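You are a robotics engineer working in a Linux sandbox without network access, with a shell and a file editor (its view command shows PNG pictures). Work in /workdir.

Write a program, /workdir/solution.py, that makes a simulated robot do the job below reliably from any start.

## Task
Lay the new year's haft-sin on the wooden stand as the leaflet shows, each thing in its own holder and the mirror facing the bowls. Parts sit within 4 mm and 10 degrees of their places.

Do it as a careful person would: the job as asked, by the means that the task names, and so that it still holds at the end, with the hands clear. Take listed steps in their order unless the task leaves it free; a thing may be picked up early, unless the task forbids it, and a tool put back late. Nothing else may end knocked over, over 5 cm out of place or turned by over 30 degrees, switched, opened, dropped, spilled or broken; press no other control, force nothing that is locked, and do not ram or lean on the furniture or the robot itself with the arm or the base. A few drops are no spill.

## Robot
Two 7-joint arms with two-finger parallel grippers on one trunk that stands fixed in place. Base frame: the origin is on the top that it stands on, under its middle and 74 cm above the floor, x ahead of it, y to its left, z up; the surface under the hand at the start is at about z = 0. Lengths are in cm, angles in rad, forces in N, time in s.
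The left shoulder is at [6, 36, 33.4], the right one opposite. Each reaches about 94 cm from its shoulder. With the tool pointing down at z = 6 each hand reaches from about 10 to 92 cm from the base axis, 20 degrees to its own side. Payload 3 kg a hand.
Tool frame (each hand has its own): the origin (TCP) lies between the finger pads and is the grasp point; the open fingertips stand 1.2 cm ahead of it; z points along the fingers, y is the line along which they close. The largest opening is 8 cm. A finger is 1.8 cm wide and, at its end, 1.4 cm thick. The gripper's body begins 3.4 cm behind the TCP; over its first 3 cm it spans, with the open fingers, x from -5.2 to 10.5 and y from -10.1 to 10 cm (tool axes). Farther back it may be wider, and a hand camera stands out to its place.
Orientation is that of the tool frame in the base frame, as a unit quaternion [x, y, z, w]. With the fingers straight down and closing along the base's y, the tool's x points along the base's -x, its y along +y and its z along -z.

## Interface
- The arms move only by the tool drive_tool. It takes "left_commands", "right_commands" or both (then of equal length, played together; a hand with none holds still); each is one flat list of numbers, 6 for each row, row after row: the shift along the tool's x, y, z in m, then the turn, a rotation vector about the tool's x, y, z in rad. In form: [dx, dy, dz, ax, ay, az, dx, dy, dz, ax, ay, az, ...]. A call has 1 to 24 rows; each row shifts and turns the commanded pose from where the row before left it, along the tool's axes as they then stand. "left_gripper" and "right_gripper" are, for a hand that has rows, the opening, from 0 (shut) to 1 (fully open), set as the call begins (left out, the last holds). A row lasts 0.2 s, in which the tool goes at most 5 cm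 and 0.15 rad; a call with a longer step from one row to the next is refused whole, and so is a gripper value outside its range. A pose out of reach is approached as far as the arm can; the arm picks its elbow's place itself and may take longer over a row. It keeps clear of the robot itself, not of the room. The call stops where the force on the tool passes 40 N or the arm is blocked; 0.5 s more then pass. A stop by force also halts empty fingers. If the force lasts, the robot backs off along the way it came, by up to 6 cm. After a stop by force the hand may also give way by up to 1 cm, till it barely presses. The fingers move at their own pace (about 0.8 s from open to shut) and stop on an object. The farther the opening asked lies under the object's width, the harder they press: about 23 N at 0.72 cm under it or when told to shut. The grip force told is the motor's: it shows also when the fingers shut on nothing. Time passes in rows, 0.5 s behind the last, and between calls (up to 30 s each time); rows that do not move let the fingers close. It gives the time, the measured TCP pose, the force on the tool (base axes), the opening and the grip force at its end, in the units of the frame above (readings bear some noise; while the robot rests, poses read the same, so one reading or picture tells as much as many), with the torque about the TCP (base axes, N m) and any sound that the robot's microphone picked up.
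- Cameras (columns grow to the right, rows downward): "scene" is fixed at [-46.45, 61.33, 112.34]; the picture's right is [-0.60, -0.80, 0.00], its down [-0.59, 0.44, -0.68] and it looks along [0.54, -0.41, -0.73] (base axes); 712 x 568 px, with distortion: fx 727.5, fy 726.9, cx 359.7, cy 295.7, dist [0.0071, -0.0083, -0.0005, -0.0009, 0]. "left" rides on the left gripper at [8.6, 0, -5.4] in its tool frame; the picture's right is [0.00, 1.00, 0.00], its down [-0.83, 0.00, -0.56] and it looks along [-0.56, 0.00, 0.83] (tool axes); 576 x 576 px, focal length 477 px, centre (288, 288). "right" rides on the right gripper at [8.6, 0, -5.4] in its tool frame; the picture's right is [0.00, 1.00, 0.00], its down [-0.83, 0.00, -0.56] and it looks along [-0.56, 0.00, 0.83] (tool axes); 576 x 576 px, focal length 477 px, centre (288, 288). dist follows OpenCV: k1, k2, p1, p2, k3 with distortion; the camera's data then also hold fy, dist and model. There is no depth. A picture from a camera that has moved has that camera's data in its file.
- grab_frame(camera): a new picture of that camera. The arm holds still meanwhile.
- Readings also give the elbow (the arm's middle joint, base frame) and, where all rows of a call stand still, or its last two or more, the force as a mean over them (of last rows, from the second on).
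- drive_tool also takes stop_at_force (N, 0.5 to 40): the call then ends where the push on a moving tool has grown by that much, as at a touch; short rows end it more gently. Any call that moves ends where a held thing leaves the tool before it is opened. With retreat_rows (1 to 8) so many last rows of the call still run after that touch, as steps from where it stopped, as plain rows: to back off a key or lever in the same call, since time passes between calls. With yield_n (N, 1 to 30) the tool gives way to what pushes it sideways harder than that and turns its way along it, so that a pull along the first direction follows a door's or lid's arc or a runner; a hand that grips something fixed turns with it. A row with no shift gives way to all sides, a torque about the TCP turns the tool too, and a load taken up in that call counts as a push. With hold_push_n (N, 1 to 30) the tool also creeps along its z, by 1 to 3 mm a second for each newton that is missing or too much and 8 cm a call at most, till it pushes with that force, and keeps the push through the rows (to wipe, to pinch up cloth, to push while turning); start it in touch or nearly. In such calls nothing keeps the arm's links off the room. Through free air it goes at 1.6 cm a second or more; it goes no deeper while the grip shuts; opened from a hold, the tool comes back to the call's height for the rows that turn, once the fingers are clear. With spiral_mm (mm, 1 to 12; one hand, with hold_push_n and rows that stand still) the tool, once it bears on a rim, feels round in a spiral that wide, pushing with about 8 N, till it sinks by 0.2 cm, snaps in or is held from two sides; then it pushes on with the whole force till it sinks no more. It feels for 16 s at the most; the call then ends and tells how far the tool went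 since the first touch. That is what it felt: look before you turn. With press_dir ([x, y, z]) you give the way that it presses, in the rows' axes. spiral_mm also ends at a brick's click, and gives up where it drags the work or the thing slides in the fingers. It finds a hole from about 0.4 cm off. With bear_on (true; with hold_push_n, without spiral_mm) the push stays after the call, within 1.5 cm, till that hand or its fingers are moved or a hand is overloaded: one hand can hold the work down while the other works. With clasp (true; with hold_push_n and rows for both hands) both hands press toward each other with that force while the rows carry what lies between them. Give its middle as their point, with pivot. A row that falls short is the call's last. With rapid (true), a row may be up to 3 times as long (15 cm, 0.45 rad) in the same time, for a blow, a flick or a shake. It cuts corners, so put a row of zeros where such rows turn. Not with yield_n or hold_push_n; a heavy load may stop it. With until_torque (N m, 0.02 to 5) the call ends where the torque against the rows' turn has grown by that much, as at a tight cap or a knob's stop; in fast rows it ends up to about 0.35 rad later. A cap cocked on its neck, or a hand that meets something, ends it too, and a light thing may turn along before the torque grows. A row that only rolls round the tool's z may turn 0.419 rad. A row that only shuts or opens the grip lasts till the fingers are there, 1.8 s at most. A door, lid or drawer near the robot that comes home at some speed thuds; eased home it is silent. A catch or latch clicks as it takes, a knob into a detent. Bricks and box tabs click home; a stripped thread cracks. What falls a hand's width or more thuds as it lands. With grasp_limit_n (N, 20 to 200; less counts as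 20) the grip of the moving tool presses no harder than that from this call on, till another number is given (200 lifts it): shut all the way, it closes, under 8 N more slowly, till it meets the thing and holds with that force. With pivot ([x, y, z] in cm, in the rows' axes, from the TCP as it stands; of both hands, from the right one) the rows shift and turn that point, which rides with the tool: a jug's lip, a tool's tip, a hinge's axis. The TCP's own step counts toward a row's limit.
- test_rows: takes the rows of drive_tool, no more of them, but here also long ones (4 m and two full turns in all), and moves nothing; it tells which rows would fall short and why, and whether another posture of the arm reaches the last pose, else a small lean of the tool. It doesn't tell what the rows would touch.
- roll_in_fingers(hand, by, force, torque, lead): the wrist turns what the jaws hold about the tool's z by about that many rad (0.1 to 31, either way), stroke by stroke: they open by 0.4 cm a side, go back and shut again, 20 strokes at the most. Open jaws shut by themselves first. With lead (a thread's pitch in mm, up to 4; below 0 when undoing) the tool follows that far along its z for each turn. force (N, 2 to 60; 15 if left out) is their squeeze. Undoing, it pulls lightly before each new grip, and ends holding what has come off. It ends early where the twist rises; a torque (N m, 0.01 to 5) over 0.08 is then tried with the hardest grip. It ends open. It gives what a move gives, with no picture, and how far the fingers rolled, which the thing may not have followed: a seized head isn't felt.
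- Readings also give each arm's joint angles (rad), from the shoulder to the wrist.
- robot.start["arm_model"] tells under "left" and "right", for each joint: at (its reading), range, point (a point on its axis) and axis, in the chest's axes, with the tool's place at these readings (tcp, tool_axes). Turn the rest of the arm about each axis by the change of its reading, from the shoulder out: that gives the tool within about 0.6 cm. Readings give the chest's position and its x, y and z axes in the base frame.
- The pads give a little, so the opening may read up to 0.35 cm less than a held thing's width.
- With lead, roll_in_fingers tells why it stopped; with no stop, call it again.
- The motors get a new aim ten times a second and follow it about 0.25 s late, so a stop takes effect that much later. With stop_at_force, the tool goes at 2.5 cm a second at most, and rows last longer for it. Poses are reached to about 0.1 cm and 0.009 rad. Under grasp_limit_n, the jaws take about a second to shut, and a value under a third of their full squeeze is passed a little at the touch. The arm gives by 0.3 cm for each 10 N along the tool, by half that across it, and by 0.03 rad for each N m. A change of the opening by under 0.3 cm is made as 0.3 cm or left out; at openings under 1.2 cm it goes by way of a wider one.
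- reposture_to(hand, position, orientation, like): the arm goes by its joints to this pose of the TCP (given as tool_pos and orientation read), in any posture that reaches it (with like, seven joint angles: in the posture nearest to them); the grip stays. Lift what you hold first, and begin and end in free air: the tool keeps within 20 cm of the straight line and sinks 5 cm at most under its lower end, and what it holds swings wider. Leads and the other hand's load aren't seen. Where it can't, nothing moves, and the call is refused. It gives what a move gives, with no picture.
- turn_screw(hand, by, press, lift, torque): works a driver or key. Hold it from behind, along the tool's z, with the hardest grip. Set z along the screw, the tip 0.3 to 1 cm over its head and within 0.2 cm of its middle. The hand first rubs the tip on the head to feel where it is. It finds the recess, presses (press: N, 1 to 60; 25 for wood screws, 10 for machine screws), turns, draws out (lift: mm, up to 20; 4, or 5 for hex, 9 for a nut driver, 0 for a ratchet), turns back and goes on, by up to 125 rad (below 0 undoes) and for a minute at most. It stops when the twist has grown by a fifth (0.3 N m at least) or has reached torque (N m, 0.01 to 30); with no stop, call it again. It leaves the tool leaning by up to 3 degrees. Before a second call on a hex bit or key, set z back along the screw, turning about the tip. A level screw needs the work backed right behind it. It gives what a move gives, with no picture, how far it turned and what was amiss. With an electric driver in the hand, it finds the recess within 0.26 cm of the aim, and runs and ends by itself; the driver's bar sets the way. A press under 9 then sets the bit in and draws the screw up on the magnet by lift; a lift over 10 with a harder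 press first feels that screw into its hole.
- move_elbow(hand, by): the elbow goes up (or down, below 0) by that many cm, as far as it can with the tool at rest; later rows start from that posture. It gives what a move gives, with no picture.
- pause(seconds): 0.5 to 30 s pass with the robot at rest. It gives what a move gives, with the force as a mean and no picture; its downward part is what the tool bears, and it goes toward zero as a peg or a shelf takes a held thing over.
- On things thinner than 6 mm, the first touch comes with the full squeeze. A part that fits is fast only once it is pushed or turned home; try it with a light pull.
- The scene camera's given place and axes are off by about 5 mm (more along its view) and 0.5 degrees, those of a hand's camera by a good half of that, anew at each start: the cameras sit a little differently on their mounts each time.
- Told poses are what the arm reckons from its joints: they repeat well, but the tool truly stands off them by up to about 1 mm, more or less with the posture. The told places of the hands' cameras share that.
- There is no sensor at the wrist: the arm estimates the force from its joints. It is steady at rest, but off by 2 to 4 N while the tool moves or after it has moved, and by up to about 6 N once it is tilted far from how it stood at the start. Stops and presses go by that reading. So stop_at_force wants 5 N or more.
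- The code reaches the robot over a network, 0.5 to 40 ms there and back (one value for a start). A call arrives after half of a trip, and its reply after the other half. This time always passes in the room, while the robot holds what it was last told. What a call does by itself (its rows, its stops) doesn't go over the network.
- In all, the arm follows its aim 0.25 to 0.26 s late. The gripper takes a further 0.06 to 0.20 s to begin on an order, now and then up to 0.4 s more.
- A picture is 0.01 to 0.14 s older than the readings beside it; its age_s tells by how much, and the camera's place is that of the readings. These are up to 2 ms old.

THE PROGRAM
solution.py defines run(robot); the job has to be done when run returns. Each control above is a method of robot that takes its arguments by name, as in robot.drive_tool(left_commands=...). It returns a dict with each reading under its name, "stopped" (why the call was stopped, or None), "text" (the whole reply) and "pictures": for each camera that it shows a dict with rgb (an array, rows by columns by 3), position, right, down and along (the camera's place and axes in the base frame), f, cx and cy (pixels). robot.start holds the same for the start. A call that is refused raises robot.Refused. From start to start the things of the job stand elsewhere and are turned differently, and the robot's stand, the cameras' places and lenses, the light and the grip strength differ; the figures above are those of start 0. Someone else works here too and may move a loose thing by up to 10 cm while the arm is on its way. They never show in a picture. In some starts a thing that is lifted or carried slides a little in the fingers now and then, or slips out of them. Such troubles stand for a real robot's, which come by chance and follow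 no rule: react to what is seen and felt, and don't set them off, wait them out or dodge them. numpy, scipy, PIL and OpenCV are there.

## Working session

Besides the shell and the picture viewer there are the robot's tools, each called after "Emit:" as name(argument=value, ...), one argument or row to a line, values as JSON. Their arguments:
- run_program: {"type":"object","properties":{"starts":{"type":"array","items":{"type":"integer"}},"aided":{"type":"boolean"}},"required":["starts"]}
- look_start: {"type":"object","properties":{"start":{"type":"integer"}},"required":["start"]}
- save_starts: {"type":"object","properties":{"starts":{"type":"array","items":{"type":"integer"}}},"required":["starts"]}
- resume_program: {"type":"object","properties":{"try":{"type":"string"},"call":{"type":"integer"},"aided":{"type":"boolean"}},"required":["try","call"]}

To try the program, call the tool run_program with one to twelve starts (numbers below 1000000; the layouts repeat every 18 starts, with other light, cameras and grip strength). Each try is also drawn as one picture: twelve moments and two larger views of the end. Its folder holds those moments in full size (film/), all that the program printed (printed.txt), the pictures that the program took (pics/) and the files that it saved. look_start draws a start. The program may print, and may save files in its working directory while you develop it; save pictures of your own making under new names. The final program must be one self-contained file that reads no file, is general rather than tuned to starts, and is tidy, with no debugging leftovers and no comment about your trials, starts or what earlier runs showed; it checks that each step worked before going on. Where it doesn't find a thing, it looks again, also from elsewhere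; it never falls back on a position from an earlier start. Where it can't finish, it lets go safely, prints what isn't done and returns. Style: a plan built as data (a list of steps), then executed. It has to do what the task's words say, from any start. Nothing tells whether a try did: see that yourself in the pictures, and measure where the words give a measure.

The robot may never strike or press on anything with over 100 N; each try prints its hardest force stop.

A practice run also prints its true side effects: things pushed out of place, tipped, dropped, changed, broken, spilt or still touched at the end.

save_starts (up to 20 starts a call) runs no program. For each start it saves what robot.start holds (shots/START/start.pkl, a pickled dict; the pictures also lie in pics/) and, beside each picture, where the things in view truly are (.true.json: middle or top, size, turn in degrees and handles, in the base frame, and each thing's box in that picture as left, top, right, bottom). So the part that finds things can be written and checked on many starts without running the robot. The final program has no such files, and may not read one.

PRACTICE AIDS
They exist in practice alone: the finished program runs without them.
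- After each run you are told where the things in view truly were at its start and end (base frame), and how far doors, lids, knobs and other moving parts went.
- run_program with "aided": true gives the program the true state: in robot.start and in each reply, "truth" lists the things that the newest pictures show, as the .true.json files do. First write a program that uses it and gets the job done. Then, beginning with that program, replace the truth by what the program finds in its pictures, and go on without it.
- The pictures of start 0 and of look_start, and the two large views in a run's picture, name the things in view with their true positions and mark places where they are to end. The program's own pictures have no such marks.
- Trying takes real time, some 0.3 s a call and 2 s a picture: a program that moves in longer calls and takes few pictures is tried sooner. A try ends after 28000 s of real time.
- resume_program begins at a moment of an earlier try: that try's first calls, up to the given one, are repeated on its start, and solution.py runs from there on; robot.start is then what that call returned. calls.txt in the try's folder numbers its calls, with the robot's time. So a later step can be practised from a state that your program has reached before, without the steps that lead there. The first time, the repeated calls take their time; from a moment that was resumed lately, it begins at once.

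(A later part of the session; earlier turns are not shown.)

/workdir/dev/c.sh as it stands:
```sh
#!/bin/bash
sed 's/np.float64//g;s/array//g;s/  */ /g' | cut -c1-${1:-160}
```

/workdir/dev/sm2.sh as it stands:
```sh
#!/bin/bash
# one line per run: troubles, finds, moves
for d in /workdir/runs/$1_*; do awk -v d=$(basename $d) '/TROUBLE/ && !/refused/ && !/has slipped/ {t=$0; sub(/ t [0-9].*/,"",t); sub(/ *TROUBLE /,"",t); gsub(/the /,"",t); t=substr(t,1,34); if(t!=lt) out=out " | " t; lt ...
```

```bash
cd /workdir/dev; cat p1_shapes.py
```

```text
"""Lay the haft-sin on its wooden stand, step by step as the leaflet shows.

The hand cameras find everything and are calibrated on the stand's rings. For each thing a
planner picks the arm and the slant of the hand that keep clear of the rest. The thing is
measured again before the grasp, in the fingers over its holder, and after it is let go.

Lengths are in cm and angles in rad; poses are 4 x 4 matrices in the base frame.
"""
from collections import Counter
from dataclasses import dataclass, replace
from itertools import islice, product

import cv2
import numpy as np
from scipy.spatial.transform import Rotation

# ------------------------------------------------------------------------------ the plan

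PLAN = [
    {"step": 2, "thing": "mirror", "holder": "slot"},
    {"step": 3, "thing": "candle", "holder": "left socket"},
    {"step": 3, "thing": "candle", "holder": "right socket"},
    {"step": 4, "thing": "wheatgrass", "holder": "back middle ring"},
    {"step": 5, "thing": "apple", "holder": "back right ring"},
    {"step": 5, "thing": "garlic", "holder": "back left ring"},
    {"step": 6, "thing": "yellow egg", "holder": "right cup"},
    {"step": 6, "thing": "blue egg", "holder": "left cup"},
    {"step": 7, "thing": "samanu", "holder": "second front ring"},
    {"step": 7, "thing": "sumac", "holder": "first front ring"},
    {"step": 8, "thing": "vinegar", "holder": "fifth front ring"},
    {"step": 8, "thing": "oleaster", "holder": "fourth front ring"},
    {"step": 8, "thing": "coins", "holder": "third front ring"},
]

# ------------------------------------------------------------------------------ geometry

UP = np.array([0.0, 0.0, 1.0])
DEG = np.pi / 180


def pose(place=(0, 0, 0), turn=(0, 0, 0)):
    """The pose with this origin, turned by a rotation vector."""
    out = np.eye(4)
    out[:3, :3] = cv2.Rodrigues(np.array(turn, float))[0]
    out[:3, 3] = place
    return out


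def moved(frame, points):
    """Points of one frame, or of a stack of frames, in the frame above."""
    return points @ np.swapaxes(frame[..., :3, :3], -1, -2) + frame[..., None, :3, 3]


def shifted(frame, by):
    out = frame.copy()
    out[..., :3, 3] += by
    return out


def heading(frame):
    return np.arctan2(frame[1, 0], frame[0, 0])


def tilt(frame):
    return np.arccos(np.clip(frame[2, 2], -1, 1))


def azimuth(frame):
    """The way that a frame is tilted."""
    return np.arctan2(frame[1, 2], frame[0, 2])


def lies(frame):
    return tilt(frame) > 12 * DEG


def unit(vectors):
    return vectors / np.linalg.norm(vectors, axis=-1, keepdims=True)


def wrapped(angle):
    return (angle + np.pi) % (2 * np.pi) - np.pi


def turn_between(a, b):
    """The rotation vector, in the axes of pose a, that takes it to pose b."""
    return Rotation.from_matrix(a[:3, :3].T @ b[:3, :3]).as_rotvec()


def turn_onto(a, b):
    """The least rotation vector that takes direction a to direction b."""
    axis = np.cross(a, b)
    return axis * np.arctan2(np.linalg.norm(axis), a @ b) / max(np.linalg.norm(axis), 1e-9)


def tool_pose(stance):
    """Tool poses with level jaws for stances (x, y, z, yaw, lean).

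    At no lean the fingers point down; a lean over zero lowers the camera's side.
    """
    stance = np.asarray(stance, float)
    cy, sy = np.cos(stance[..., 3]), np.sin(stance[..., 3])
    cl, sl = np.cos(stance[..., 4]), np.sin(stance[..., 4])
    out = np.zeros(stance.shape[:-1] + (4, 4))
    out[..., :3, 0] = np.stack([-cl * cy, -cl * sy, -sl], -1)
    out[..., :3, 1] = np.stack([-sy, cy, 0 * cy], -1)
    out[..., :3, 2] = np.stack([sl * cy, sl * sy, -cl], -1)
    out[..., :3, 3] = stance[..., :3]
    out[..., 3, 3] = 1
    return out


def grid(xs, ys, zs):
    return np.stack(np.meshgrid(xs, ys, zs, indexing="ij"), -1).reshape(-1, 3).astype(float)


def circle(radius, z, centre=(0, 0), count=48):
    angle = np.linspace(0, 2 * np.pi, count, endpoint=False)
    return np.c_[centre[0] + radius * np.cos(angle), centre[1] + radius * np.sin(angle),
                 np.full(count, z)]


def lathe(profile, count=48):
    """Points on a turned shape, from its (radius, height) profile."""
    return np.vstack([circle(radius, z, count=count) for radius, z in profile])


def surface(profile, count=14):
    """Points on a turned shape and the normals there; its profile runs from the foot out and up."""
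    along = unit(np.gradient(np.array(profile, float), axis=0))
    return lathe(profile, count), lathe(along[:, ::-1] * (1, -1), count)


def directions(count):
    """Unit vectors, spread evenly."""
    z, angle = np.linspace(0.999, -0.999, count), 2.4 * np.arange(count)
    return np.c_[np.sqrt(1 - z * z) * np.cos(angle), np.sqrt(1 - z * z) * np.sin(angle), z]


@dataclass
class Solid:
    """A box or a cylinder about its z axis, given by half sizes, grown by a rounding."""
    frame: np.ndarray
    half: tuple
    round: bool = False
    grown: float = 0.0

    @property
    def span(self):
        """The half sizes of the box round it."""
        return np.array((self.half[0], *self.half) if self.round else self.half)

    def at(self, frame):
        return replace(self, frame=frame @ self.frame)

    def distance(self, points):
        local = np.abs((points - self.frame[:3, 3]) @ self.frame[:3, :3])
        if self.round:
            local = np.stack([np.hypot(local[..., 0], local[..., 1]), local[..., 2]], -1)
        out = local - self.half
        outside = np.sqrt(np.square(np.maximum(out, 0)).sum(-1))
        return outside + np.minimum(out.max(-1), 0) - self.grown

    def filling(self):
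        """Points about 2 cm apart that fill it."""
        points = grid(*[np.linspace(-size, size, int(size) + 2) for size in self.span])
        if self.round:
            points[:, :2] /= np.maximum(1, np.hypot(points[:, :1], points[:, 1:2]) / self.half[0])
        return moved(self.frame, points)


def box(x, y, z):
    spans = np.array([x, y, z], float)
    return Solid(pose(spans.mean(1)), tuple(np.ptp(spans, axis=1) / 2))


def post(radius, z, centre=(0, 0)):
    return Solid(pose((*centre, np.mean(z))), (radius, (z[1] - z[0]) / 2), round=True)


def ball(centre, radius):
    return Solid(pose(centre), (0, 0, 0), grown=radius)


def clearance(points, solids, radii=0.0, enough=6.0):
    """The least distance from the solids for each set of points (..., n, 3)."""
    least = np.full(points.shape[:-2], enough)
    low, high = points.reshape(-1, 3).min(0, initial=1e3), points.reshape(-1, 3).max(0, initial=-1e3)
    middle, reach = (low + high) / 2, np.linalg.norm(high - low) / 2 + np.max(radii) + enough
    for solid in solids:
        if solid.distance(middle) < reach:
            least = np.minimum(least, (solid.distance(points) - radii).min(-1))
    return least


# ------------------------------------------------------------------------------ the things

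@dataclass
class Holder:
    """A holder in the stand's frame: x towards the mirror's edge, y to the left."""
    x: float
    y: float
    top: float
    outer: float = 1.96
    inner: float = 1.68


STAND_TOP = 1.8
HOLDERS = {
    "slot": Holder(8.0, 0.0, 3.6, outer=0, inner=0),
    "left socket": Holder(7.6, 11.5, 4.2, 1.36, 1.0),
    "right socket": Holder(7.6, -11.5, 4.2, 1.36, 1.0),
    "left cup": Holder(1.8, 16.5, 3.2, 2.36, 1.92),
    "back left ring": Holder(1.3, 8.5, 2.6),
    "back middle ring": Holder(1.0, 0.0, 2.6),
    "back right ring": Holder(1.3, -8.5, 2.8, 2.96, 2.53),
    "right cup": Holder(1.8, -16.5, 3.2, 2.36, 1.92),
    "first front ring": Holder(-5.7, 16.0, 2.6),
    "second front ring": Holder(-6.4, 8.0, 2.6),
    "third front ring": Holder(-6.8, 0.0, 2.6),
    "fourth front ring": Holder(-6.4, -8.0, 2.6),
    "fifth front ring": Holder(-5.7, -16.0, 2.6),
}


def holder_outlines(holder):
    if holder.outer:
        return [circle(r, holder.top, (holder.x, holder.y)) for r in (holder.outer, holder.inner)]
    return [grid([holder.x - a, holder.x + a], [-b, b], [holder.top])
            for a, b in ((1.15, 3.83), (0.45, 3.03))]


def board_edge(inset, z):
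    corners = circle(3.1 - inset, z, count=32)
    return corners + np.copysign((7.09, 17.39, 0), corners)


def holder_solid(holder):
    if holder.outer:
        return post(holder.outer, (0, holder.top), (holder.x, holder.y))
    return box((holder.x - 1.2, holder.x + 1.2), (-3.9, 3.9), (0, holder.top))


COLOURS = {                        # hue and its leeway (degrees), saturation, brightness (logs)
    "wine": (-16, 10, (0.45, 0.98), (-2.0, -0.2)),
    "red": (-3, 7, (0.7, 1.5), (-2.0, 0.0)),
    "scarlet": (22, 15, (0.45, 1.1), (-1.6, 0.2)),
    "rust": (37, 16, (0.42, 1.2), (-2.2, 0.0)),
    "brown": (20, 30, (0.1, 0.5), (-2.4, -0.5)),
    "plum": (0, 22, (0.1, 0.35), (-2.0, -0.5)),
    "wood": (45, 18, (0.17, 0.62), (-1.9, 0.2)),
    "brass": (66, 16, (0.45, 1.1), (-1.8, 0.6)),
    "gold": (80, 13, (0.55, 1.6), (-1.6, 0.6)),
    "straw": (88, 14, (0.17, 0.52), (-1.3, 0.6)),
    "green": (123, 17, (0.4, 1.2), (-2.6, -0.4)),
    "ivory": (-35, 65, (0.025, 0.16), (-0.7, 0.9)),
    "turquoise": (186, 9, (0.4, 1.6), (-2.2, 0.2)),
    "blue": (-117, 14, (0.3, 1.1), (-1.6, 0.2)),
    "pale": (0, 180, (0.0, 0.14), (-0.75, 1.0)),
}


@dataclass
class Kind:
    """What is known of a kind of thing, in its own frame with the origin under its foot."""
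    outlines: list                 # convex point sets whose outlines show as edges
    solids: list                   # what the hand has to keep clear of
    marks: dict                    # for each colour, points that show it
    skin: dict = None              # for each colour, points and normals all over it
    rough: tuple = (0.0, 1.0)      # how much the brightness may change from mark to mark
    vivid: float = 2.2             # how much more a change of hue counts as an edge than a shadow
    crisp: float = 0.7             # the share of its outline that a good picture shows as an edge
    heap: list = ()                # convex point sets that hide some of the outlines
    tenon: list = ()               # an outline that shows only while it is lifted or lies
    bands: list = ()               # edges round it: radius, height and the normal's slope in degrees
    grip: float = 0.0              # height at which the jaws take it; 0 if it isn't to be moved
    grips: tuple = ()              # the same, to choose from, once it has fallen
    width: float = 0.0             # its width there
    short: float = 0.0             # how far the TCP stays behind that point
    slide: tuple = (0.3, 0.1, 0, 0, 0, 0)        # how far it may come to sit off in the jaws
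    leeway: float = 0.15           # how far it may be off and still go into its holder
    leans: tuple = (0, -12, -24, -36, -48, -60, 24, 36)     # leans of the hand worth trying, in degrees
    steady: float = 0.0            # the tilt in degrees from which it settles upright on the table
    round: bool = True             # whether it is the same from all sides
    footed: bool = False           # whether it has a foot that can be felt round into its ring
    watched: bool = False          # whether it takes the other hand's camera to see how it is held
    count: int = 1
    floor: float = 0.0             # the height of its top, if other things may stand on it

    def __post_init__(self):
        self.hull = np.vstack([*self.outlines, *self.heap, *self.tenon])
        self.middle = self.hull[:, 2].max() / 2 * UP
        self.stout = self.width > 4
        self.cradled = self.stout and not self.footed      # stays at any tilt in the jaws and in its ring

    def lowest(self, frame):
        return moved(frame, self.hull)[:, 2].min()


FOOT = [(1.46, 0.05), (1.46, 1.0)]
BOWL = [(1.7, 1.1), (2.33, 1.6), (2.7, 2.2), (2.78, 2.9), (2.8, 3.65)]
EGG = [(0.2, 0.0), (0.62, 0.08), (1.18, 0.35), (1.63, 0.77), (1.93, 1.27), (2.1, 1.84), (2.15, 2.4),
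       (2.11, 2.96), (1.98, 3.54), (1.76, 4.16), (1.47, 4.65), (1.06, 5.06), (0.57, 5.32), (0.2, 5.42)]
EGG_BANDS = [(1.88, 1.15, -25), (1.97, 1.37, -22), (1.86, 3.88, 22), (1.75, 4.15, 28)]
APPLE = [(0.92, 0.03), (1.45, 0.3), (1.92, 0.68), (2.33, 1.25), (2.61, 1.9), (2.77, 2.6), (2.81, 3.3),
         (2.6, 4.05), (2.15, 4.72), (1.6, 5.02), (1.1, 5.14)]
CANDLE = [(0.82, 0.08), (0.885, 0.15), (0.885, 8.56), (0.27, 11.15)]
MIRROR = np.array([(x * face, y * side, z) for face in (1, -1) for side in (1, -1) for x, y, z in (
    (0.33, 5.14, 2.34), (0.33, 5.14, 11.31), (0.33, 3.99, 13.56), (0.33, 0.0, 16.6),
    (0.38, 5.08, 2.4), (0.38, 5.08, 11.29), (0.38, 3.95, 13.52), (0.38, 0.0, 16.53))])
MIRROR_FRAME = np.array([(0, side * y, z) for side in (1, -1) for y, z in (
    (4.9, 4), (4.9, 6), (4.9, 8), (4.9, 10), (4.6, 12), (3.7, 13.3), (2.4, 14.3), (1.2, 15.2))])
MIRROR_SEATS = {"stand": (HOLDERS["slot"].x, 0, 0), "rack": (1.8, 0, 0)}     # where else it can't stand
LEAFLET_FACE = pose(turn=(0, 28 * DEG, 0))


def disc(radius, z):
    return np.vstack([circle(radius * part, z, count=count)
                      for part, count in ((0.3, 6), (0.65, 12), (1.0, 18))])


def printed(ys, zs):
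    return moved(LEAFLET_FACE, grid([0], ys, zs))


def bowl(marks, heap, **more):
    glaze = surface([(0.7, 0), (1.35, 0), (1.5, 0.4), *BOWL[1:-1], (2.8, 3.35)])
    filling = surface([heap[0], np.mean(heap, 0), heap[-1], (heap[-1][0] / 2, heap[-1][1])])
    usual = {"grip": 3.4, "grips": (2.9, 2.3), "width": 5.6, "slide": (0.3, 0.1, 0, 0, 0.06, 0),
             "steady": 25, "footed": True}
    return Kind([lathe(BOWL)], [post(2.8, (0, 3.6)), post(heap[0][0], (0, heap[-1][1]))], marks,
                {"turquoise": glaze, next(iter(marks)): filling}, heap=[lathe(heap, 12)], tenon=[lathe(FOOT)],
                bands=[(2.8, 3.64, 90), (2.6, 3.66, 90), (*FOOT[0], -90)], **{**usual, **more})


def egg(colour, **more):
    return Kind([lathe(EGG)], [post(2.15, (0, 4.3)), post(1.5, (0, 5.5))], {colour: disc(1.0, 4.5)},
                {colour: surface(EGG)}, bands=EGG_BANDS, grip=2.6, grips=(2.4,), short=0.45,
                width=4.3, slide=(0.3, 0.1, 0, 0, 0.06, 0), **more)


KINDS = {
    "sumac": bowl({"wine": disc(2.0, 3.7)}, [(1.9, 3.7), (0.5, 4.5)]),
    "samanu": bowl({"brown": disc(2.0, 3.5)}, [(1.9, 3.5), (0.5, 3.9)]),
    "coins": bowl({"gold": disc(2.0, 3.7)}, [(1.9, 3.6), (1.0, 4.1)], rough=(0.09, 1)),
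    "oleaster": bowl({"rust": disc(2.0, 3.8)}, [(2.0, 3.9), (1.0, 4.7)], rough=(0.17, 1)),
    "vinegar": bowl({"straw": disc(2.0, 3.1)}, [(1.5, 3.1), (1.5, 3.2)], rough=(0, 0.1)),
    "garlic": bowl({"ivory": disc(1.5, 4.2), "dark": circle(2.35, 3.5, count=24)},
                   [(1.9, 3.9), (0.3, 5.7)]),
    "wheatgrass": bowl({"green": disc(1.9, 8.0)}, [(2.1, 4.2), (2.4, 8.8)],
                       crisp=0.5, grip=3.2, short=0.5, slide=(0.3, 0.1, 0.2, 0.02, 0.06, 0),
                       leans=(-62, -58), steady=12, watched=True),
    "yellow egg": egg("gold", rough=(0, 0.17)),
    "blue egg": egg("blue"),
    "apple": Kind([lathe(APPLE)], [post(2.85, (0, 4.4)), post(2.0, (0, 5.2))],
                  {"scarlet": disc(2.2, 3.2)}, {"scarlet": surface(APPLE)}, rough=(0, 0.17),
                  grip=2.8, grips=(2.9,), width=5.6),
    "candle": Kind([lathe(CANDLE, 24)], [post(0.9, (0, 9.5)), post(0.5, (0, 11))],
                   {"red": lathe([(0.5, z) for z in (4, 6, 8, 10)], 6)},
                   {"red": surface([(0.885, z) for z in np.linspace(0.2, 8.5, 8)] + [(0.6, 9.7), (0.3, 11)])},
                   grip=8.0, grips=(7.5, 6, 4.5, 3, 1.5), width=1.8,
                   slide=(0.1, 0.05, 0.15, 0.02, 0.05, 0), leeway=0.1, count=2),
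    "mirror": Kind([MIRROR],
                   [box((-0.4, 0.4), (-y, y), (0, z)) for y, z in ((5.2, 12.5), (4, 14.7), (2, 16.6))],
                   {"brass": MIRROR_FRAME + 0.8 * UP},
                   tenon=[grid([-0.36, 0.36], [-2.93, 2.93], [0.12, 2.34])],
                   grip=14.2, width=0.8, slide=(0.2, 0.05, 0.15, 0.015, 0.02, 0.02), leeway=0.1,
                   round=False, watched=True, leans=(0, -12)),
    "stand": Kind([np.vstack([board_edge(0, 0.08), board_edge(0, 1.7), board_edge(0.1, STAND_TOP)]),
                   *[points for holder in HOLDERS.values() for points in holder_outlines(holder)]],
                  [box((-10.2, 10.2), (-20.5, 20.5), (0, STAND_TOP))]
                  + [holder_solid(holder) for holder in HOLDERS.values()],
                  {"wood": grid([-9, -2.5, 4.5, 9], np.linspace(-18, 18, 10), [STAND_TOP]),
                   "pale": np.vstack([grid([-12, 12], np.linspace(-18, 18, 7), [0]),
                                      grid(np.linspace(-8, 8, 5), [-22.5, 22.5], [0])])},
                  vivid=1.0, round=False, floor=STAND_TOP),
    "leaflet": Kind([printed([-21, 21], [0.6, 31]), printed([-20, 20], [10.2, 19]),
                     printed([-16.8, -3.3], [1.7, 8.6])],
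                    [box((0.53 * z - 2.3, 20), (-21.5, 21.5), (0, z)) for z in range(3, 28, 3)],
                    {"wood": np.vstack([printed([-17.5, -12.5, -7.5, 3, 7, 13, 17], [12, 21]),
                                        printed([-16, -13, -10, -7, -4], [7.3]),
                                        printed([-14, -11, -8, -6, 7, 9], [2.5])]),
                     "pale": np.vstack([printed([-18.5, -1.5, 2.5, 18], [2.5, 7.3]),
                                        printed([2, 8, 12, 18], [25.5]), printed([-9, 1, 11], [16])])},
                    vivid=1.0, round=False),
    "rack": Kind([grid([-3.5, 3.5], [-8.5, 8.5], [0, 0.8])],
                 [box((-3.5, 3.5), (-8.5, 8.5), (0, 0.8)), box((0.5, 3.1), (-4, 4), (0, 2.8)),
                  *[post(1.55, (0, 2.8), (-1.3, y)) for y in (-6.5, 6.5)]],
                 {"wood": grid([-2.8, -0.5, 2.8], np.linspace(-7.8, 7.8, 8), [0.8]),
                  "red": grid([-1.3], [-6.5, 6.5], [5, 7, 9]), "brass": MIRROR_FRAME + (1.8, 0, 0.8)},
                 round=False, floor=0.8),
    "egg rest": Kind([grid([-3, 3], [-7, 7], [0, 0.6])]
                     + [circle(radius, 1.9, (0, y)) for radius in (2.5, 1.95) for y in (-3.8, 3.8)],
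                     [box((-3, 3), (-7, 7), (0, 0.6)), *[post(2.5, (0, 1.9), (0, y)) for y in (-3.8, 3.8)]],
                     {"wood": grid([-2.3, 2.3], np.linspace(-6.3, 6.3, 7), [0.6]),
                      "pale": np.vstack([grid([-4.5, 4.5], [-5, 0, 5], [0]),
                                         grid([-1.5, 1.5], [-8.5, 8.5], [0])])},
                     round=False, floor=0.6),
}

TABLE = box((-200, 200), (-200, 200), (-50, 0))
WALL = [box((77.5, 200), (-200, 200), (-50, 200)),      # the wall behind the table
        box((72, 200), (-200, 200), (42, 200))]         # its window ledge
MAST = [post(5.5, (0, 7)), box((-10, 7.6), (-3, 3), (0, 12)),       # the robot's trunk, which leans back
        post(2.5, (0, 90)).at(pose((1.85, 0, 0), (0, -12.3 * DEG, 0))), box((-30, 0), (-12, 12), (85, 110))]


HINT, FOUND, SURE = 0.2, 0.4, 0.55     # a sighting's quality: worth a closer look, enough, in no doubt


@dataclass(eq=False)
class Thing:
    name: str
    frame: np.ndarray
    quality: float = 0.0           # how well the pictures that placed it bear it out, 0 to 1
    agreed: float = 0.0            # the share of its outline that lay on edges there
    holder: str = None             # the holder that it has been put in

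    @property
    def kind(self):
        return KINDS[self.name]

    @property
    def place(self):
        return self.frame[:3, 3]

    @property
    def middle(self):
        return self.place + self.frame[:3, :3] @ self.kind.middle

    @property
    def there(self):
        """Whether a look for it where it was showed it; in a shadow its outline alone will do."""
        return self.quality > FOUND or self.agreed > 0.65

    def solids(self):
        return [solid.at(self.frame) for solid in self.kind.solids]


class Trouble(Exception):
    """A step did not go as it should; it is worth another attempt."""


class DeadEnd(Exception):
    """The job can't be finished."""
```

```bash
cd /workdir/dev; cat p4_find.py; cat tracer.py
```

```text
# ------------------------------------------------------------------------------ finding things

def likely_frames(views, masks, kind, count):
    """The places on the table where the kind's colours match best."""
    shares = {}
    for colour, points in kind.marks.items():
        for z in np.unique(points[:, 2]):
            hits = 0
            for view, mask in zip(views, masks):
                known = mask * view.telling(colour)
                hits = hits + view.laid_flat(np.dstack([view.colour(colour) * known, known]), z)
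            shares[colour, z] = (hits[..., 0] + 0.03) / (hits[..., 1] + 0.1)
    headings = [0.0] if kind.round else np.arange(-180, 180, 5) * DEG
    scores = np.ones((len(headings), *MAP_CELLS), np.float32)
    for score, yaw in zip(scores, headings):
        for colour, points in kind.marks.items():
            cells = np.rint(moved(pose(turn=(0, 0, yaw)), points)[:, :2] / CELL).astype(int)
            share = sum(np.roll(shares[colour, z], -cell, (0, 1)) for cell, z in zip(cells, points[:, 2]))
            score *= (share / len(points)) ** (1 / len(kind.marks))
    best = scores.max(0)
    standing_out = cv2.GaussianBlur(best, (0, 0), 1) - 0.6 * cv2.GaussianBlur(best, (0, 0), 4 / CELL)
    frames = []
    for _ in range(count):
        row, column = np.unravel_index(np.argmax(standing_out), MAP_CELLS)
        if standing_out[row, column] < 0.15:
            break
        place = (MAP_CORNER[0] + row * CELL, MAP_CORNER[1] + column * CELL, 0)
        frames.append(pose(place, (0, 0, headings[np.argmax(scores[:, row, column])])))
        cv2.circle(standing_out, (int(column), int(row)), int(3 / CELL), 0, -1)
    return frames


def resemblance(views, masks, kind, frames):
    """For each frame, how well the skin lies on its colours and those end with it; 0.5 if it is hidden."""
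    hits, total = 0, 1e-3
    for view, mask in zip(views, masks):
        for colour, (points, normals) in kind.skin.items():
            patches = cv2.morphologyEx(view.colour(colour), cv2.MORPH_CLOSE, np.ones((5, 5)))
            facing = view.facing(frames, points, normals)
            on, beside = (points, facing > 0.2, 1), (points + 0.5 * normals, abs(facing) < 0.2, -1)
            for places, counted, sign in on, beside:
                votes = sample((patches - 0.5) * mask, view.project(moved(frames, places)))
                hits, total = hits + sign * (votes * counted).sum(-1), total + counted.sum(-1)
    return 0.5 + hits / total


def likeness(view, thing):
    """How well the thing's marks bear it out, or its skin if it is seen from the side: 0 to 1."""
    kind, shares = thing.kind, []
    if kind.skin and (lies(thing.frame) or view.frame[2, 3] < thing.middle[2] + 10):
        return min(1.0, 1.4 * resemblance([view], [view.mask()], kind, thing.frame))
    for colour, points in kind.marks.items():
        pixels = view.project(moved(thing.frame, points))
        known = sample(view.mask() * view.telling(colour), pixels) > 0.99
        if known.mean() < 0.3:
            return 0.0
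        shares.append(min(1.0, 1.2 * sample(view.colour(colour), pixels)[known].mean()))
    rough = np.abs(np.diff(sample(view.brightness, pixels)[known])).mean()
    unlike = max(0.0, kind.rough[0] - rough, rough - kind.rough[1])
    return np.prod(shares) ** (1 / len(shares)) / (1 + (unlike / 0.04) ** 2)


def measured(views, thing, things, spread, pivot=None):
    """The thing as its outline in the views places it."""
    masks = [view.mask_for(thing, things) for view in views]
    fit = fit_outline(views, masks, thing.kind, thing.frame, spread, pivot)
    seen = replace(thing, frame=fit.frame, agreed=fit.agreed)
    alike = max(likeness(view, seen) for view in views)
    seen.quality = alike * min(1.0, fit.agreed / thing.kind.crisp) * min(1.0, fit.seen / 0.35)
    if alike < HINT and fit.agreed > 0.6 and thing.kind.footed and filled_otherwise(views, seen):
        seen.agreed = 0.0
    return seen


def filled_otherwise(views, bowl):
    """Whether a bowl clearly shows the filling of another kind."""
    return any(likeness(view, replace(bowl, name=name)) > 0.7
               for view in views for name, kind in KINDS.items() if kind.footed)


def remeasured(views, thing, things, across):
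    """The thing where it rests, if it is no farther than this from where it was thought to be."""
    if lies(thing.frame):
        return measured(views, thing, things, (across, across, 0, 0, 0.03, 0.1), axial(thing))
    swaying = {"mirror": (0, 0.07, 0.05), "candle": (0.02, 0.02, 0)}.get(thing.name, (0, 0, 0))
    return measured(views, thing, things, (across, across, 0, *swaying))


def axial(thing):
    """A level frame in the middle of a thing, with x the way that it is tilted."""
    return pose(thing.middle, azimuth(thing.frame) * UP)


def contained(view, thing):
    """One if the thing's colour ends at its outline, down to zero if it goes on all round."""
    if not thing.kind.round or len(thing.kind.marks) > 1:
        return 1.0
    points, normals = view.outline(thing.frame, [thing.kind.hull])
    outside = view.project(moved(thing.frame, points)) + 3 * normals
    return np.clip(1.1 - 2 * sample(view.colour(*thing.kind.marks), outside).mean(), 0, 1)


def stem_direction(views, apple):
    """The way from an apple's middle to the thin dark line of its stem, and how clearly that shows."""
    ways = directions(4000)
    darkness, count = 0, 0.5
    for view in views:
        size = 2 * int(0.3 * view.focal / view.depth(apple.middle)) + 1
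        lines = cv2.morphologyEx(view.log[..., 0], cv2.MORPH_BLACKHAT, np.ones((size, size))) * view.mask()
        along = sample(lines, view.project(apple.middle + np.linspace(2.2, 2.8, 5)[:, None, None] * ways))
        facing = ways @ unit(view.frame[:3, 3] - apple.middle) > 0.1
        darkness, count = darkness + facing * np.sqrt(along).mean(0), count + facing
    return ways[np.argmax(darkness / count)], np.max(darkness / count)


def shows_back(views, mirror):
    """Whether the mirror's dark back shows where its glass should be."""
    points = moved(mirror.frame, grid([0], np.linspace(-3, 3, 5), [5, 7, 9, 11]))
    return sum((sample(view.colour("plum") * view.mask(), view.project(points)).mean() > 0.7)
               * unit(points.mean(0) - view.frame[:3, 3]) @ mirror.frame[:3, 0] for view in views) > 0.25


def faced(views, thing):
    """The thing's frame, turned where its outline can't tell: by a mirror's back or an apple's stem."""
    if thing.name == "mirror" and shows_back(views, thing):
        return thing.frame @ pose(turn=np.pi * UP)
    if thing.name == "apple":
        way, clearness = stem_direction(views, thing)
        turn = turn_onto(thing.frame[:3, 2], way if clearness > 0.27 else np.array([0.01, 0, -1]))
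        if np.linalg.norm(turn) > 18 * DEG:
            return nudged(thing.frame, pose(thing.middle), np.r_[0, 0, 0, turn])
    return thing.frame


def grounded(frame, things):
    """The frame, lifted onto what is there to stand on."""
    floors = [thing.kind.floor for thing in things
              if thing.solids()[0].distance(np.array([*frame[:2, 3], 0.3])) < 0]
    return shifted(frame, max(floors, default=0.0) * UP)


def hiding(views, things):
    """Masks for the views that leave out these things."""
    return [view.mask([moved(thing.frame, thing.kind.hull) for thing in things]) for view in views]


def sightings(views, name, things):
    """Upright things of this kind that the views may show."""
    kind = KINDS[name]
    deceiving = [thing for thing in things if thing.name in ("leaflet", "mirror") and kind.round]
    found = []
    frames = likely_frames(views, hiding(views, deceiving), kind, kind.count + 3 + 5 * (name == "garlic"))
    if name == "stand":
        frames += [frame @ pose(turn=np.pi * UP) for frame in frames[:1]]
    if name == "mirror":
        frames += [thing.frame @ pose(MIRROR_SEATS[thing.name]) for thing in things if thing.name in MIRROR_SEATS]
    for frame in frames:
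        guess = Thing(name, grounded(frame, things) if kind.grip else frame)
        if name == "mirror":
            guess.frame = guess.frame @ pose(turn=np.pi * UP * (frame[0, 0] < 0))
            guess.frame = faced(views, guess)
        spread = (1, 1, 0, 0, 0, 0) if kind.round else (1.2, 1.2, 0, 0, 0, 4 * DEG)
        for view in sorted(views, key=lambda view: -likeness(view, guess))[:3]:
            if likeness(view, guess):
                seen = measured([view], guess, things, spread)
                seen.quality *= contained(view, seen) * view.shows(seen) ** 2 if kind.grip else 1
                found.append(seen)
    return found


def find(views, names, things, least=FOUND):
    """The best sightings of these kinds, no two in the same place nor in one that is taken."""
    found = []
    seen = [thing for name in names if views for thing in sightings(views, name, things)]
    for thing in sorted(seen, key=lambda thing: -thing.quality):
        rivals = [other for other in things + found if (other.kind.grip > 0) == (thing.kind.grip > 0)]
        if (thing.quality > least and sum(other.name == thing.name for other in rivals) < thing.kind.count
                and all(np.linalg.norm((other.place - thing.place)[:2]) > 3 for other in rivals)):
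            found.append(thing)
    return found


def glimpses(views, name, things):
    """Poses, turned every way, that lay the skin of a thing of this kind on its colours in the views."""
    kind, found = KINDS[name], []
    if not kind.skin or not views:
        return find(views, [name], things)
    masks = hiding(views, [thing for thing in things if not thing.kind.floor])
    blob = replace(kind, marks={next(iter(kind.skin)): disc(1.5, 2.5)})
    middles = [spot[:3, 3] + 2.5 * UP for spot in likely_frames(views, masks, blob, 2)]
    upright = likely_frames(views, masks, kind, 8)
    upright.sort(key=lambda spot: -resemblance(views, masks, kind, spot))
    middles += [spot[:3, 3] + kind.middle + UP for spot in upright[:2]]
    swing = 0.02 if kind.stout else 0.3
    for i, middle in enumerate(middles):
        if any(np.linalg.norm(middle - other) < 2.5 for other in middles[:i]):
            continue
        frames = np.array([pose(middle, turn_onto(UP, way)) @ pose(-kind.middle) for way in directions(60)])
        for size, chances in zip(np.geomspace(2, 0.2, 12), np.split(CHANCE[:240], 12)):
            steps = [pose(kind.middle + chance[:3], swing * chance[3:]) @ pose(-kind.middle)
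                     for chance in size * np.vstack([CHANCE[0], chances])]
            trials = frames[:, None] @ np.array(steps)
            scores = resemblance(views, masks, kind, trials)
            frames = trials[np.arange(len(frames)), scores.argmax(1)]
        found += [Thing(name, frame, score) for frame, score in zip(frames, scores.max(1))]
    found.sort(key=lambda thing: -thing.quality)
    return [thing for thing in found if thing.quality > max(0.58, found[0].quality - 0.15)]


def find_anyhow(views, name, things):
    """The best sighting of a thing of this kind, upright or fallen, in several views; or None."""
    def refined(guess, size):
        return measured(views, guess, things, size * np.repeat([0.2, 0.08], 3), axial(guess))

    def worth(seen):
        agreed = np.mean([measured([view], seen, things, (0.1, 0.1, 0.1, 0, 0, 0)).agreed for view in views])
        colours = resemblance(views, masks, seen.kind, seen.frame) if seen.kind.skin else 0.0
        return agreed + colours + 0.3 * min(0.0, 0.1 + clearance(moved(seen.frame, seen.kind.hull), taken))

    masks = hiding(views, [thing for thing in things if not thing.kind.floor])
    taken = [TABLE] + [thing.solids()[0] for thing in things if thing.kind.stout or thing.name == "stand"]
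    rough = [refined(guess, 2.5) for guess in glimpses(views, name, things)]
    rough.sort(key=lambda seen: seen.agreed)
    found = [refined(refined(guess, 2.0), 1.0) for guess in rough[-10:]]
    found += [remeasured(views, guess, things, 0.4) for guess in find(views, [name], things)]
    found = [seen for seen in found if seen.quality > FOUND
             and clearance(np.array([seen.middle, seen.solids()[0].frame[:3, 3]]), taken) > 0.3]
    best = max(found, key=worth, default=None)
    if not best:
        return None
    best.frame = faced(views, best)
    best = refined(best, 0.5)
    if not lies(best.frame):
        upright = replace(best, frame=pose(best.place, heading(best.frame) * UP))
        upright = measured(views, upright, things, (0.3, 0.3, 0.3, 0, 0, 0))
        best = upright if upright.agreed > best.agreed - 0.1 else best
    floor = grounded(shifted(best.frame, -best.place[2] * UP), things)
    if not lies(floor) and abs(floor[2, 3] - best.place[2]) < 0.45:
        best.frame = floor
    return best


# dev-only tracing of hs.Job
import resource,faulthandler,sys,pickle,traceback,time,numpy as np,cv2
sys.path.insert(0,'/workdir/dev')
import hs
from hs import *
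from devlib import NAMES,vec
LOG=open('trace.txt','w'); VIEWS=[]; STATE={'truth':[],'n':0,'t':0,'job':None}
faulthandler.enable(LOG)
def say(*a): print(*a,file=LOG,flush=True)
class Spy:
    def __init__(s,r): s._r=r; s.start=r.start; s.Refused=r.Refused
    def __getattr__(s,n):
        f=getattr(s._r,n)
        def g(**k):
            STATE['n']+=1
            r=f(**k)
            if n=='grab_frame': STATE['truth']=r.get('truth') or []; STATE['pic']=r['pictures'][k['camera']]
            if n=='test_rows' and 'fall short' in r['text']: say('   test_rows:',r['text'][:200].replace('\n',' '))
            if r.get('time'): STATE['t']=r['time']
            if 'left the tool' in (r.get('stopped') or ''): say('   DROP at',r['left_tool_pos'] if 'left_commands' in k else r['right_tool_pos'])
            elif r.get('stopped') and not k.get('stop_at_force')==TOUCH: say('   stopped',n,r['stopped'][:75],*([r[x+y] for x in('left','right') for y in('_tool_pos','_joint angles')] if 'limit' in r['stopped'] else []))
            return r
        return g
def true_of(th):
    tr=[t for t in STATE['truth'] if NAMES.get(t['name'])==th.name]
    return min(tr,key=lambda t:np.linalg.norm(np.array(t['centre'])-th.middle)) if tr else None
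def true_err(th):
    t=true_of(th)
    if not t: return ''
    return 'err %s truetilt %s'%(np.r_[th.middle[:2]-t['centre'][:2],moved(th.frame,th.kind.hull)[:,2].min()-t['foot_top_z'][0] if lies(th.frame) else th.place[2]-t['foot_top_z'][0]],t['tilt'])
def wrap(cls,name,before=None,after=None):
    f=getattr(cls,name)
    def g(*a,**k):
        if before: before(*a,**k)
        r=f(*a,**k)
        if after: after(r,*a,**k)
        return r
    setattr(cls,name,g)
def keep(v,arm):
    v.n=len(VIEWS); VIEWS.append(dict(side=arm.side,pic=dict(STATE['pic'],rgb=cv2.imencode('.png',STATE['pic']['rgb'])[1]),gap=arm.gap,mount=arm.camera_mount,fix=arm.camera_fix.copy(),truth=STATE['truth'],fits=[],things=[(t.name,t.frame.copy(),t.holder) for t in STATE['job'].things],tool=arm.tool,call=STATE['n']))
wrap(hs,'picture',after=keep)
wrap(Scene,'__init__',before=lambda job,r:STATE.update(job=job))
def meas(r,views,thing,things,spread,pivot=None):
    names=[sys._getframe(i).f_code.co_name for i in (2,3,4)]
    caller=next(n for n in names if n not in('remeasured','<genexpr>','<listcomp>','g'))
    if caller in('sightings','refresh','follow','refined','worth','find_anyhow'): return
    for w in views: VIEWS[w.n]['fits'].append((caller,r.name,thing.frame.copy(),camera_frame(VIEWS[w.n]['pic'])@np.linalg.inv(w.told)@r.frame))
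    P=thing.frame if pivot is None else pivot
    d=vec(np.linalg.inv(P)@r.frame@np.linalg.inv(thing.frame)@P)
    if r.name=='stand':
        if names[1]=='sight_in_hand' or caller!='stand_shift': say(f'   v{views[0].n} stand a{r.agreed:.2f} {d[:3]}')
    else: say(f'   v{[v.n for v in views]} {caller} {r.name} q{r.quality:.2f} a{r.agreed:.2f} change {d} tilt {tilt(r.frame)/DEG:.1f}',true_err(r))
wrap(hs,'measured',after=meas)
wrap(Scene,'survey',after=lambda r,job:say('survey t',STATE['t'],'views',len(VIEWS),[(t.name,round(t.quality,2)) for t in job.things if t.quality<.7],'missing',job.missing(KINDS),vec(job.named('stand').frame),*[vec(a.camera_fix) for a in job.arms]))
wrap(Job,'attempt',before=lambda job,n,h:say('LAY',n,h,'t',STATE['t'],'call',STATE['n']))
wrap(Job,'inspect',before=lambda job:say('LAY inspect t',STATE['t'],'call',STATE['n']))
wrap(Scene,'search',before=lambda job,*a:say('  SEARCH',a,job.last_seen.get(a[0])),after=lambda r,job,n:found(job.things[-1]))
def found(th):
    say('  FOUND',th.middle,'tilt',round(tilt(th.frame)/DEG),'az',round(azimuth(th.frame)/DEG),'q%.2f a%.2f'%(th.quality,th.agreed),true_err(th),'v',len(VIEWS)-1)
    for v in VIEWS[-3:]:
        v['fits'].append(('search',th.name,th.frame.copy(),th.frame.copy()))
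        if true_of(th): v['fallen']=(th.name,true_of(th))
wrap(Scene,'travel',after=lambda r,job,arm,q:r or say('   NO TRAVEL',arm.side,arm.joints,q))
wrap(Job,'line_up',after=lambda r,job,th,g:say('  route',th.name,r and (r.arm.side,r.carry[0]/[1,1,1,DEG,DEG],r.carry[-1]/[1,1,1,DEG,DEG],round(r.cost,1),r.hold.grip,round(r.hold.lift,1)),'cpu',round(time.process_time())))
wrap(Job,'pick',after=lambda r,job,route,th:say('  held',vec(r)[:3],'gap',route.arm.gap))
def inserted(r,arm,tool,rim,footed): say('   touch miss',arm.tool[:3,3]-tool[:3,3],'gap',arm.gap,'seated' if r else 'NOT SEATED')
wrap(hs,'insert',after=inserted)
wrap(Job,'watch',after=lambda r,job,arm,th,n:say('  watch',len(r)==n,[(round(np.arctan2(*(th.place-v.frame[:3,3])[1::-1])/DEG),round(np.arcsin(unit(v.frame[:3,3]-th.place)[2])/DEG)) for v in r]))
def sat(r,job,th,holder,views,spread):
    if views: say('  sits',r,th.name,'off',th.middle-moved(job.goal(holder),th.kind.middle[None])[0],'tilt %.1f q%.2f'%(tilt(th.frame)/DEG,th.quality))
wrap(Job,'sits',after=sat)
wrap(Job,'make_way',before=lambda *a:say('  MAKE WAY'))
wrap(Job,'push_free',after=lambda r,job,th:say('  TROUBLE PUSHED',th.name,r,[a.tool[:3,3] for a in job.arms]))
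wrap(Scene,'recount',before=lambda job,ths,*v:v or not ths or say('  TROUBLE doubt',[t.name for t in ths]))
oi=Trouble.__init__
def ti(s,*a):
    say('  TROUBLE',*a,'t',STATE.get('t'),'call',STATE['n'],*([x.gap for x in STATE['job'].arms] if 'fingers' in a[0] else []))
    oi(s,*a)
Trouble.__init__=ti
DeadEnd.__init__=lambda s,*a:(say('  TROUBLE DEADEND',*a),Exception.__init__(s,*a))[1]
def verdict():
    """true errors of the things against their holders, from the newest truths"""
    last={}
    for v in VIEWS:
        for t in v['truth']:
            n=NAMES.get(t['name'])
            if n=='candle': n+='L' if t['centre'][1]>STATE['job'].named('stand').place[1] else 'R'
            last[n]=t
    if 'stand' not in last: return
    S=true_stand=pose((*last['stand']['centre'][:2],0),(0,0,(last['stand']['yaw']+90)*DEG)); out=[]; ok=True
    for st in PLAN:
        n=st['thing']+({'left socket':'L','right socket':'R'}.get(st['holder'],'')); h=HOLDERS[st['holder']]
        if n not in last: out.append(n+' unseen'); ok=False; continue
        t=last[n]; e=np.r_[np.array(t['centre'][:2])-moved(S,np.array([[h.x,h.y,0]]))[0,:2],t['foot_top_z'][0]-1.8]
        if np.linalg.norm(e)>.21 or t['tilt']>3: out.append(f"{n} {e} tilt {t['tilt']}")
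        ok&=np.linalg.norm(e)<.4 and t['tilt']<10
    say('VERDICT','ok' if ok else 'BAD',last['stand']['centre'],*out)
def run(robot,main=None):
    t0=time.process_time()
    try: (main or hs.run)(Spy(robot))
    except Exception: say(traceback.format_exc()[-900:]); print(traceback.format_exc()[-150:])
    try: verdict()
    except Exception: say(traceback.format_exc()[-300:])
    say('END t',STATE.get('t'),'cpu',round(time.process_time()-t0),'views',len(VIEWS),'MB',resource.getrusage(0).ru_maxrss//1024); pickle.dump(VIEWS,open('views.pkl','wb'))
```

```bash
cd /workdir; dev/sm2.sh 039; wc -l runs/039_start115/trace.txt; grep -n "yellow egg" runs/039_start115/trace.txt | dev/c.sh 170 | head -70
```

```text
039_start111 VERDICT ok [33.2, 20.0, 2.1] END t 1145.4 cpu 137 views 107 MB 424
     | OWN DROP wheatgrass [67.15 48.23 2 SLIP F96/94 MW F92/93 MW F0/0
039_start115 VERDICT BAD [33.2, 5.0, 2.1] yellow egg [19.3  5.9 -3.2] tilt 99 blue egg [-27.6 -40.6  -1 END t 2895.0 cpu 3117 views 285 MB 439
     | doubt ['candle'] | OWN DROP wheatgrass [27.13 38.61 2 SLIP F92/93 F59/68 MW F0/0 MW F70/68 MW F36/34 MW F0/5 | yellow egg is not under hand F99/99 MW STOP | right hand did not arrive: stopped MW | PUSHED yellow egg [0. 9. 0.] [arra | no arm can take yellow egg to its  F99/99 MW | PUSHED yellow egg [1.5 2.6 0. ] [a | no arm can take yellow egg to its  F100/99 MW | PUSHED yellow egg [0. 0. 0.] [arra | no arm can take yellow egg to its  F99/99 MW | PUSHED yellow egg [0. 0. 0.] [arra | no arm can take yellow egg to 
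039_start121 VERDICT BAD [33.2, 10.0, 2.1] wheatgrass [35.9 -0.1 -2.4] tilt 93 apple [-9.5 58.5 -1.8] t END t 2745.2 cpu 1496 views 286 MB 424
     ns ns ns | OWN DROP candle [43.77 37.64 27.18 SLIP F90/90 | PUSHED candle [6.36 6.36 0.  ] [ar | own push F90/93 F89/90 | PUSHED wheatgrass [ 4.83 -1.29  0. | own push F90/93 MW | PUSHED wheatgrass [2.6 1.5 0. ] [a | no arm can take wheatgrass to its  F93/93 MW | PUSHED wheatgrass [0. 0. 0.] [arra | no arm can take wheatgrass to its  F93/93 MW | PUSHED wheatgrass [0. 0. 0.] [arra | no arm can take wheatgrass to its  F76/93 MW | PUSHED wheatgrass [0. 0. 0.] [arra | no arm can take wheatgrass to its  F76/93 MW | PUS
039_start123 VERDICT BAD [32.9, -10.0, 2.1] mirror [ 8.5  1.1 -1.9] tilt 103 apple [ 0.   0.3 -1.4] til END t 3693.8 cpu 411 views 384 MB 339
     | OWN DROP wheatgrass [48.61 37.97 2 SLIP F93/93 | PUSHED wheatgrass [ 2.33 -8.69  0. | own push F95/93 MW F92/93 MW F0/0 | OWN DROP apple [56.2  14.53 21.61] SLIP F68/68 | PUSHED apple [ 4.5  -7.79  0.  ] [ | own push F68/68 MW F28/34 STOP SLIP STOP SLIP STOP SLIP STOP SLIP STOP SLIP STOP SLIP F3/4 STOP | left hand did not arrive: stopped  STOP SLIP F9/4 STOP | fingers did not get hold of mirror F0/4 | mirror is not under hand F4/4 ns ns ns ns ns ns ns ns | mirror does not go down into its p | doubt ['mirror'] | 
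039_start131 VERDICT ok [33.2, -5.0, 2.1] END t 1587.2 cpu 261 views 147 MB 499
     | OWN DROP candle [45.7  24.04 26.3  SLIP F104/104 MW F90/90 | OWN DROP samanu [37.02 24.96 21.13 SLIP F58/60 MW F0/0 | OWN DROP coins [ 30.78 -45.61  21. SLIP F59/60 MW F0/0
039_start132 VERDICT BAD [33.2, 10.0, 2.1] mirror [0.4 0.  0. ] tilt 3 candleL [-1.5 13.3 -1. ] tilt 0  END t 545.6 cpu 35 views 80 MB 249
     | DEADEND mirror was not found
444 runs/039_start115/trace.txt
112:LAY yellow egg right cup t 1002.8 call 560
113: route yellow egg ('left', ([ 48.02, -18.99, 9.05, 4. , 0. ]), ([ 34.9 , -11.53, 9.05, -100. , 0. ]), (3.5), 2.6, 0.0) cpu 168
114: v[102] pick yellow egg q0.00 a0.03 change [0.53 0.03 0. 0. 0. 0. ] tilt 0.0 err [-4.3 -5.78 1.4 ] truetilt 99
115: TROUBLE the yellow egg is not under the hand t 1013.2 call 568
119: SEARCH ('yellow egg',) [ 48.08 -18.91 2. ]
135:LAY yellow egg right cup t 1110.6 call 617
158:LAY yellow egg right cup t 1228.5 call 665
160: TROUBLE PUSHED yellow egg [0. 9. 0.] [([51.19, -9.16, 7.93]), ([ 9.88, -88.56, 38.62])]
161: TROUBLE no arm can take the yellow egg to its place from where it was t 1274.2 call 671
165: SEARCH ('yellow egg',) [52.9 -4.19 2. ]
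181:LAY yellow egg right cup t 1365.2 call 721
183: TROUBLE PUSHED yellow egg [1.5 2.6 0. ] [([51.05, -6.9 , 7.97]), ([ 9.7 , -88.56, 38.57])]
184: TROUBLE no arm can take the yellow egg to its place from where it was t 1407.6 call 727
188: SEARCH ('yellow egg',) [55.06 -3.49 2. ]
208:LAY yellow egg right cup t 1538.5 call 797
210: TROUBLE PUSHED yellow egg [0. 0. 0.] [([ 9.9 , 88.52, 38.58]), ([51.78, -0.17, 33.36])]
211: TROUBLE no arm can take the yellow egg to its place from where it was t 1538.5 call 797
215: SEARCH ('yellow egg',) [54.3 -5.66 2. ]
231:LAY yellow egg right cup t 1684.5 call 858
233: TROUBLE PUSHED yellow egg [0. 0. 0.] [([31.78, 8.63, 33.06]), ([ 9.73, -88.55, 38.56])]
234: TROUBLE no arm can take the yellow egg to its place from where it was t 1684.5 call 858
238: SEARCH ('yellow egg',) [54.29 -5.68 2. ]
254:LAY yellow egg right cup t 1808.4 call 907
256: TROUBLE PUSHED yellow egg [0. 0. 0.] [([31.7 , 8.73, 33. ]), ([ 9.66, -88.56, 38.5 ])]
257: TROUBLE no arm can take the yellow egg to its place from where it was t 1808.4 call 907
261: SEARCH ('yellow egg',) [54.26 -5.66 2. ]
277:LAY yellow egg right cup t 1930.4 call 954
279: TROUBLE PUSHED yellow egg [0. 0. 0.] [([31.79, 8.78, 33.06]), ([ 9.83, -88.59, 38.6 ])]
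280: TROUBLE no arm can take the yellow egg to its place from where it was t 1930.4 call 954
284: SEARCH ('yellow egg',) [54.32 -5.66 2. ]
302:LAY yellow egg right cup t 2076.7 call 1013
304: TROUBLE PUSHED yellow egg [0. 0. 0.] [([ 9.81, 88.48, 38.61]), ([51.71, -0.3 , 33.36])]
305: TROUBLE no arm can take the yellow egg to its place from where it was t 2076.7 call 1013
309: SEARCH ('yellow egg',) [54.31 -5.65 2. ]
325:LAY yellow egg right cup t 2215.1 call 1066
327: TROUBLE PUSHED yellow egg [0. 0. 0.] [([31.8 , 8.82, 33.04]), ([ 9.76, -88.55, 38.54])]
328: TROUBLE no arm can take the yellow egg to its place from where it was t 2215.1 call 1066
332: SEARCH ('yellow egg',) [54.24 -5.65 2. ]
350:LAY yellow egg right cup t 2360.0 call 1125
352: TROUBLE PUSHED yellow egg [0. 0. 0.] [([ 9.77, 88.5 , 38.56]), ([51.77, -0.21, 33.33])]
353: TROUBLE no arm can take the yellow egg to its place from where it was t 2360.0 call 1125
357: SEARCH ('yellow egg',) [54.28 -5.68 2. ]
375:LAY yellow egg right cup t 2513.9 call 1189
377: TROUBLE PUSHED yellow egg [0. 0. 0.] [([ 9.76, 88.44, 38.7 ]), ([51.77, -0.19, 33.35])]
378: TROUBLE no arm can take the yellow egg to its place from where it was t 2513.9 call 1189
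382: SEARCH ('yellow egg',) [54.28 -5.67 2. ]
396:LAY yellow egg right cup t 2625.7 call 1237
398: TROUBLE PUSHED yellow egg [0. 0. 0.] [([ 9.73, 88.52, 38.56]), ([51.86, 2.83, 20.21])]
399: TROUBLE no arm can take the yellow egg to its place from where it was t 2625.7 call 1237
403: SEARCH ('yellow egg',) [54.25 -5.66 2. ]
419:LAY yellow egg right cup t 2764.6 call 1291
421: TROUBLE PUSHED yellow egg [0. 0. 0.] [([31.78, 8.73, 33.03]), ([ 9.77, -88.57, 38.55])]
422: TROUBLE no arm can take the yellow egg to its place from where it was t 2764.6 call 1291
426: SEARCH ('yellow egg',) [54.25 -5.62 2. ]
442: TROUBLE DEADEND the yellow egg does not come to sit in the right cup
443:VERDICT BAD [33.2, 5.0, 2.1] yellow egg [19.3 5.9 -3.2] tilt 99 blue egg [-27.6 -40.6 -1.8] tilt 0 samanu [-21.4 3.1 -1.8] tilt 0 sumac [ 2.8 -43.2 -1.8] tilt 0 vineg
```

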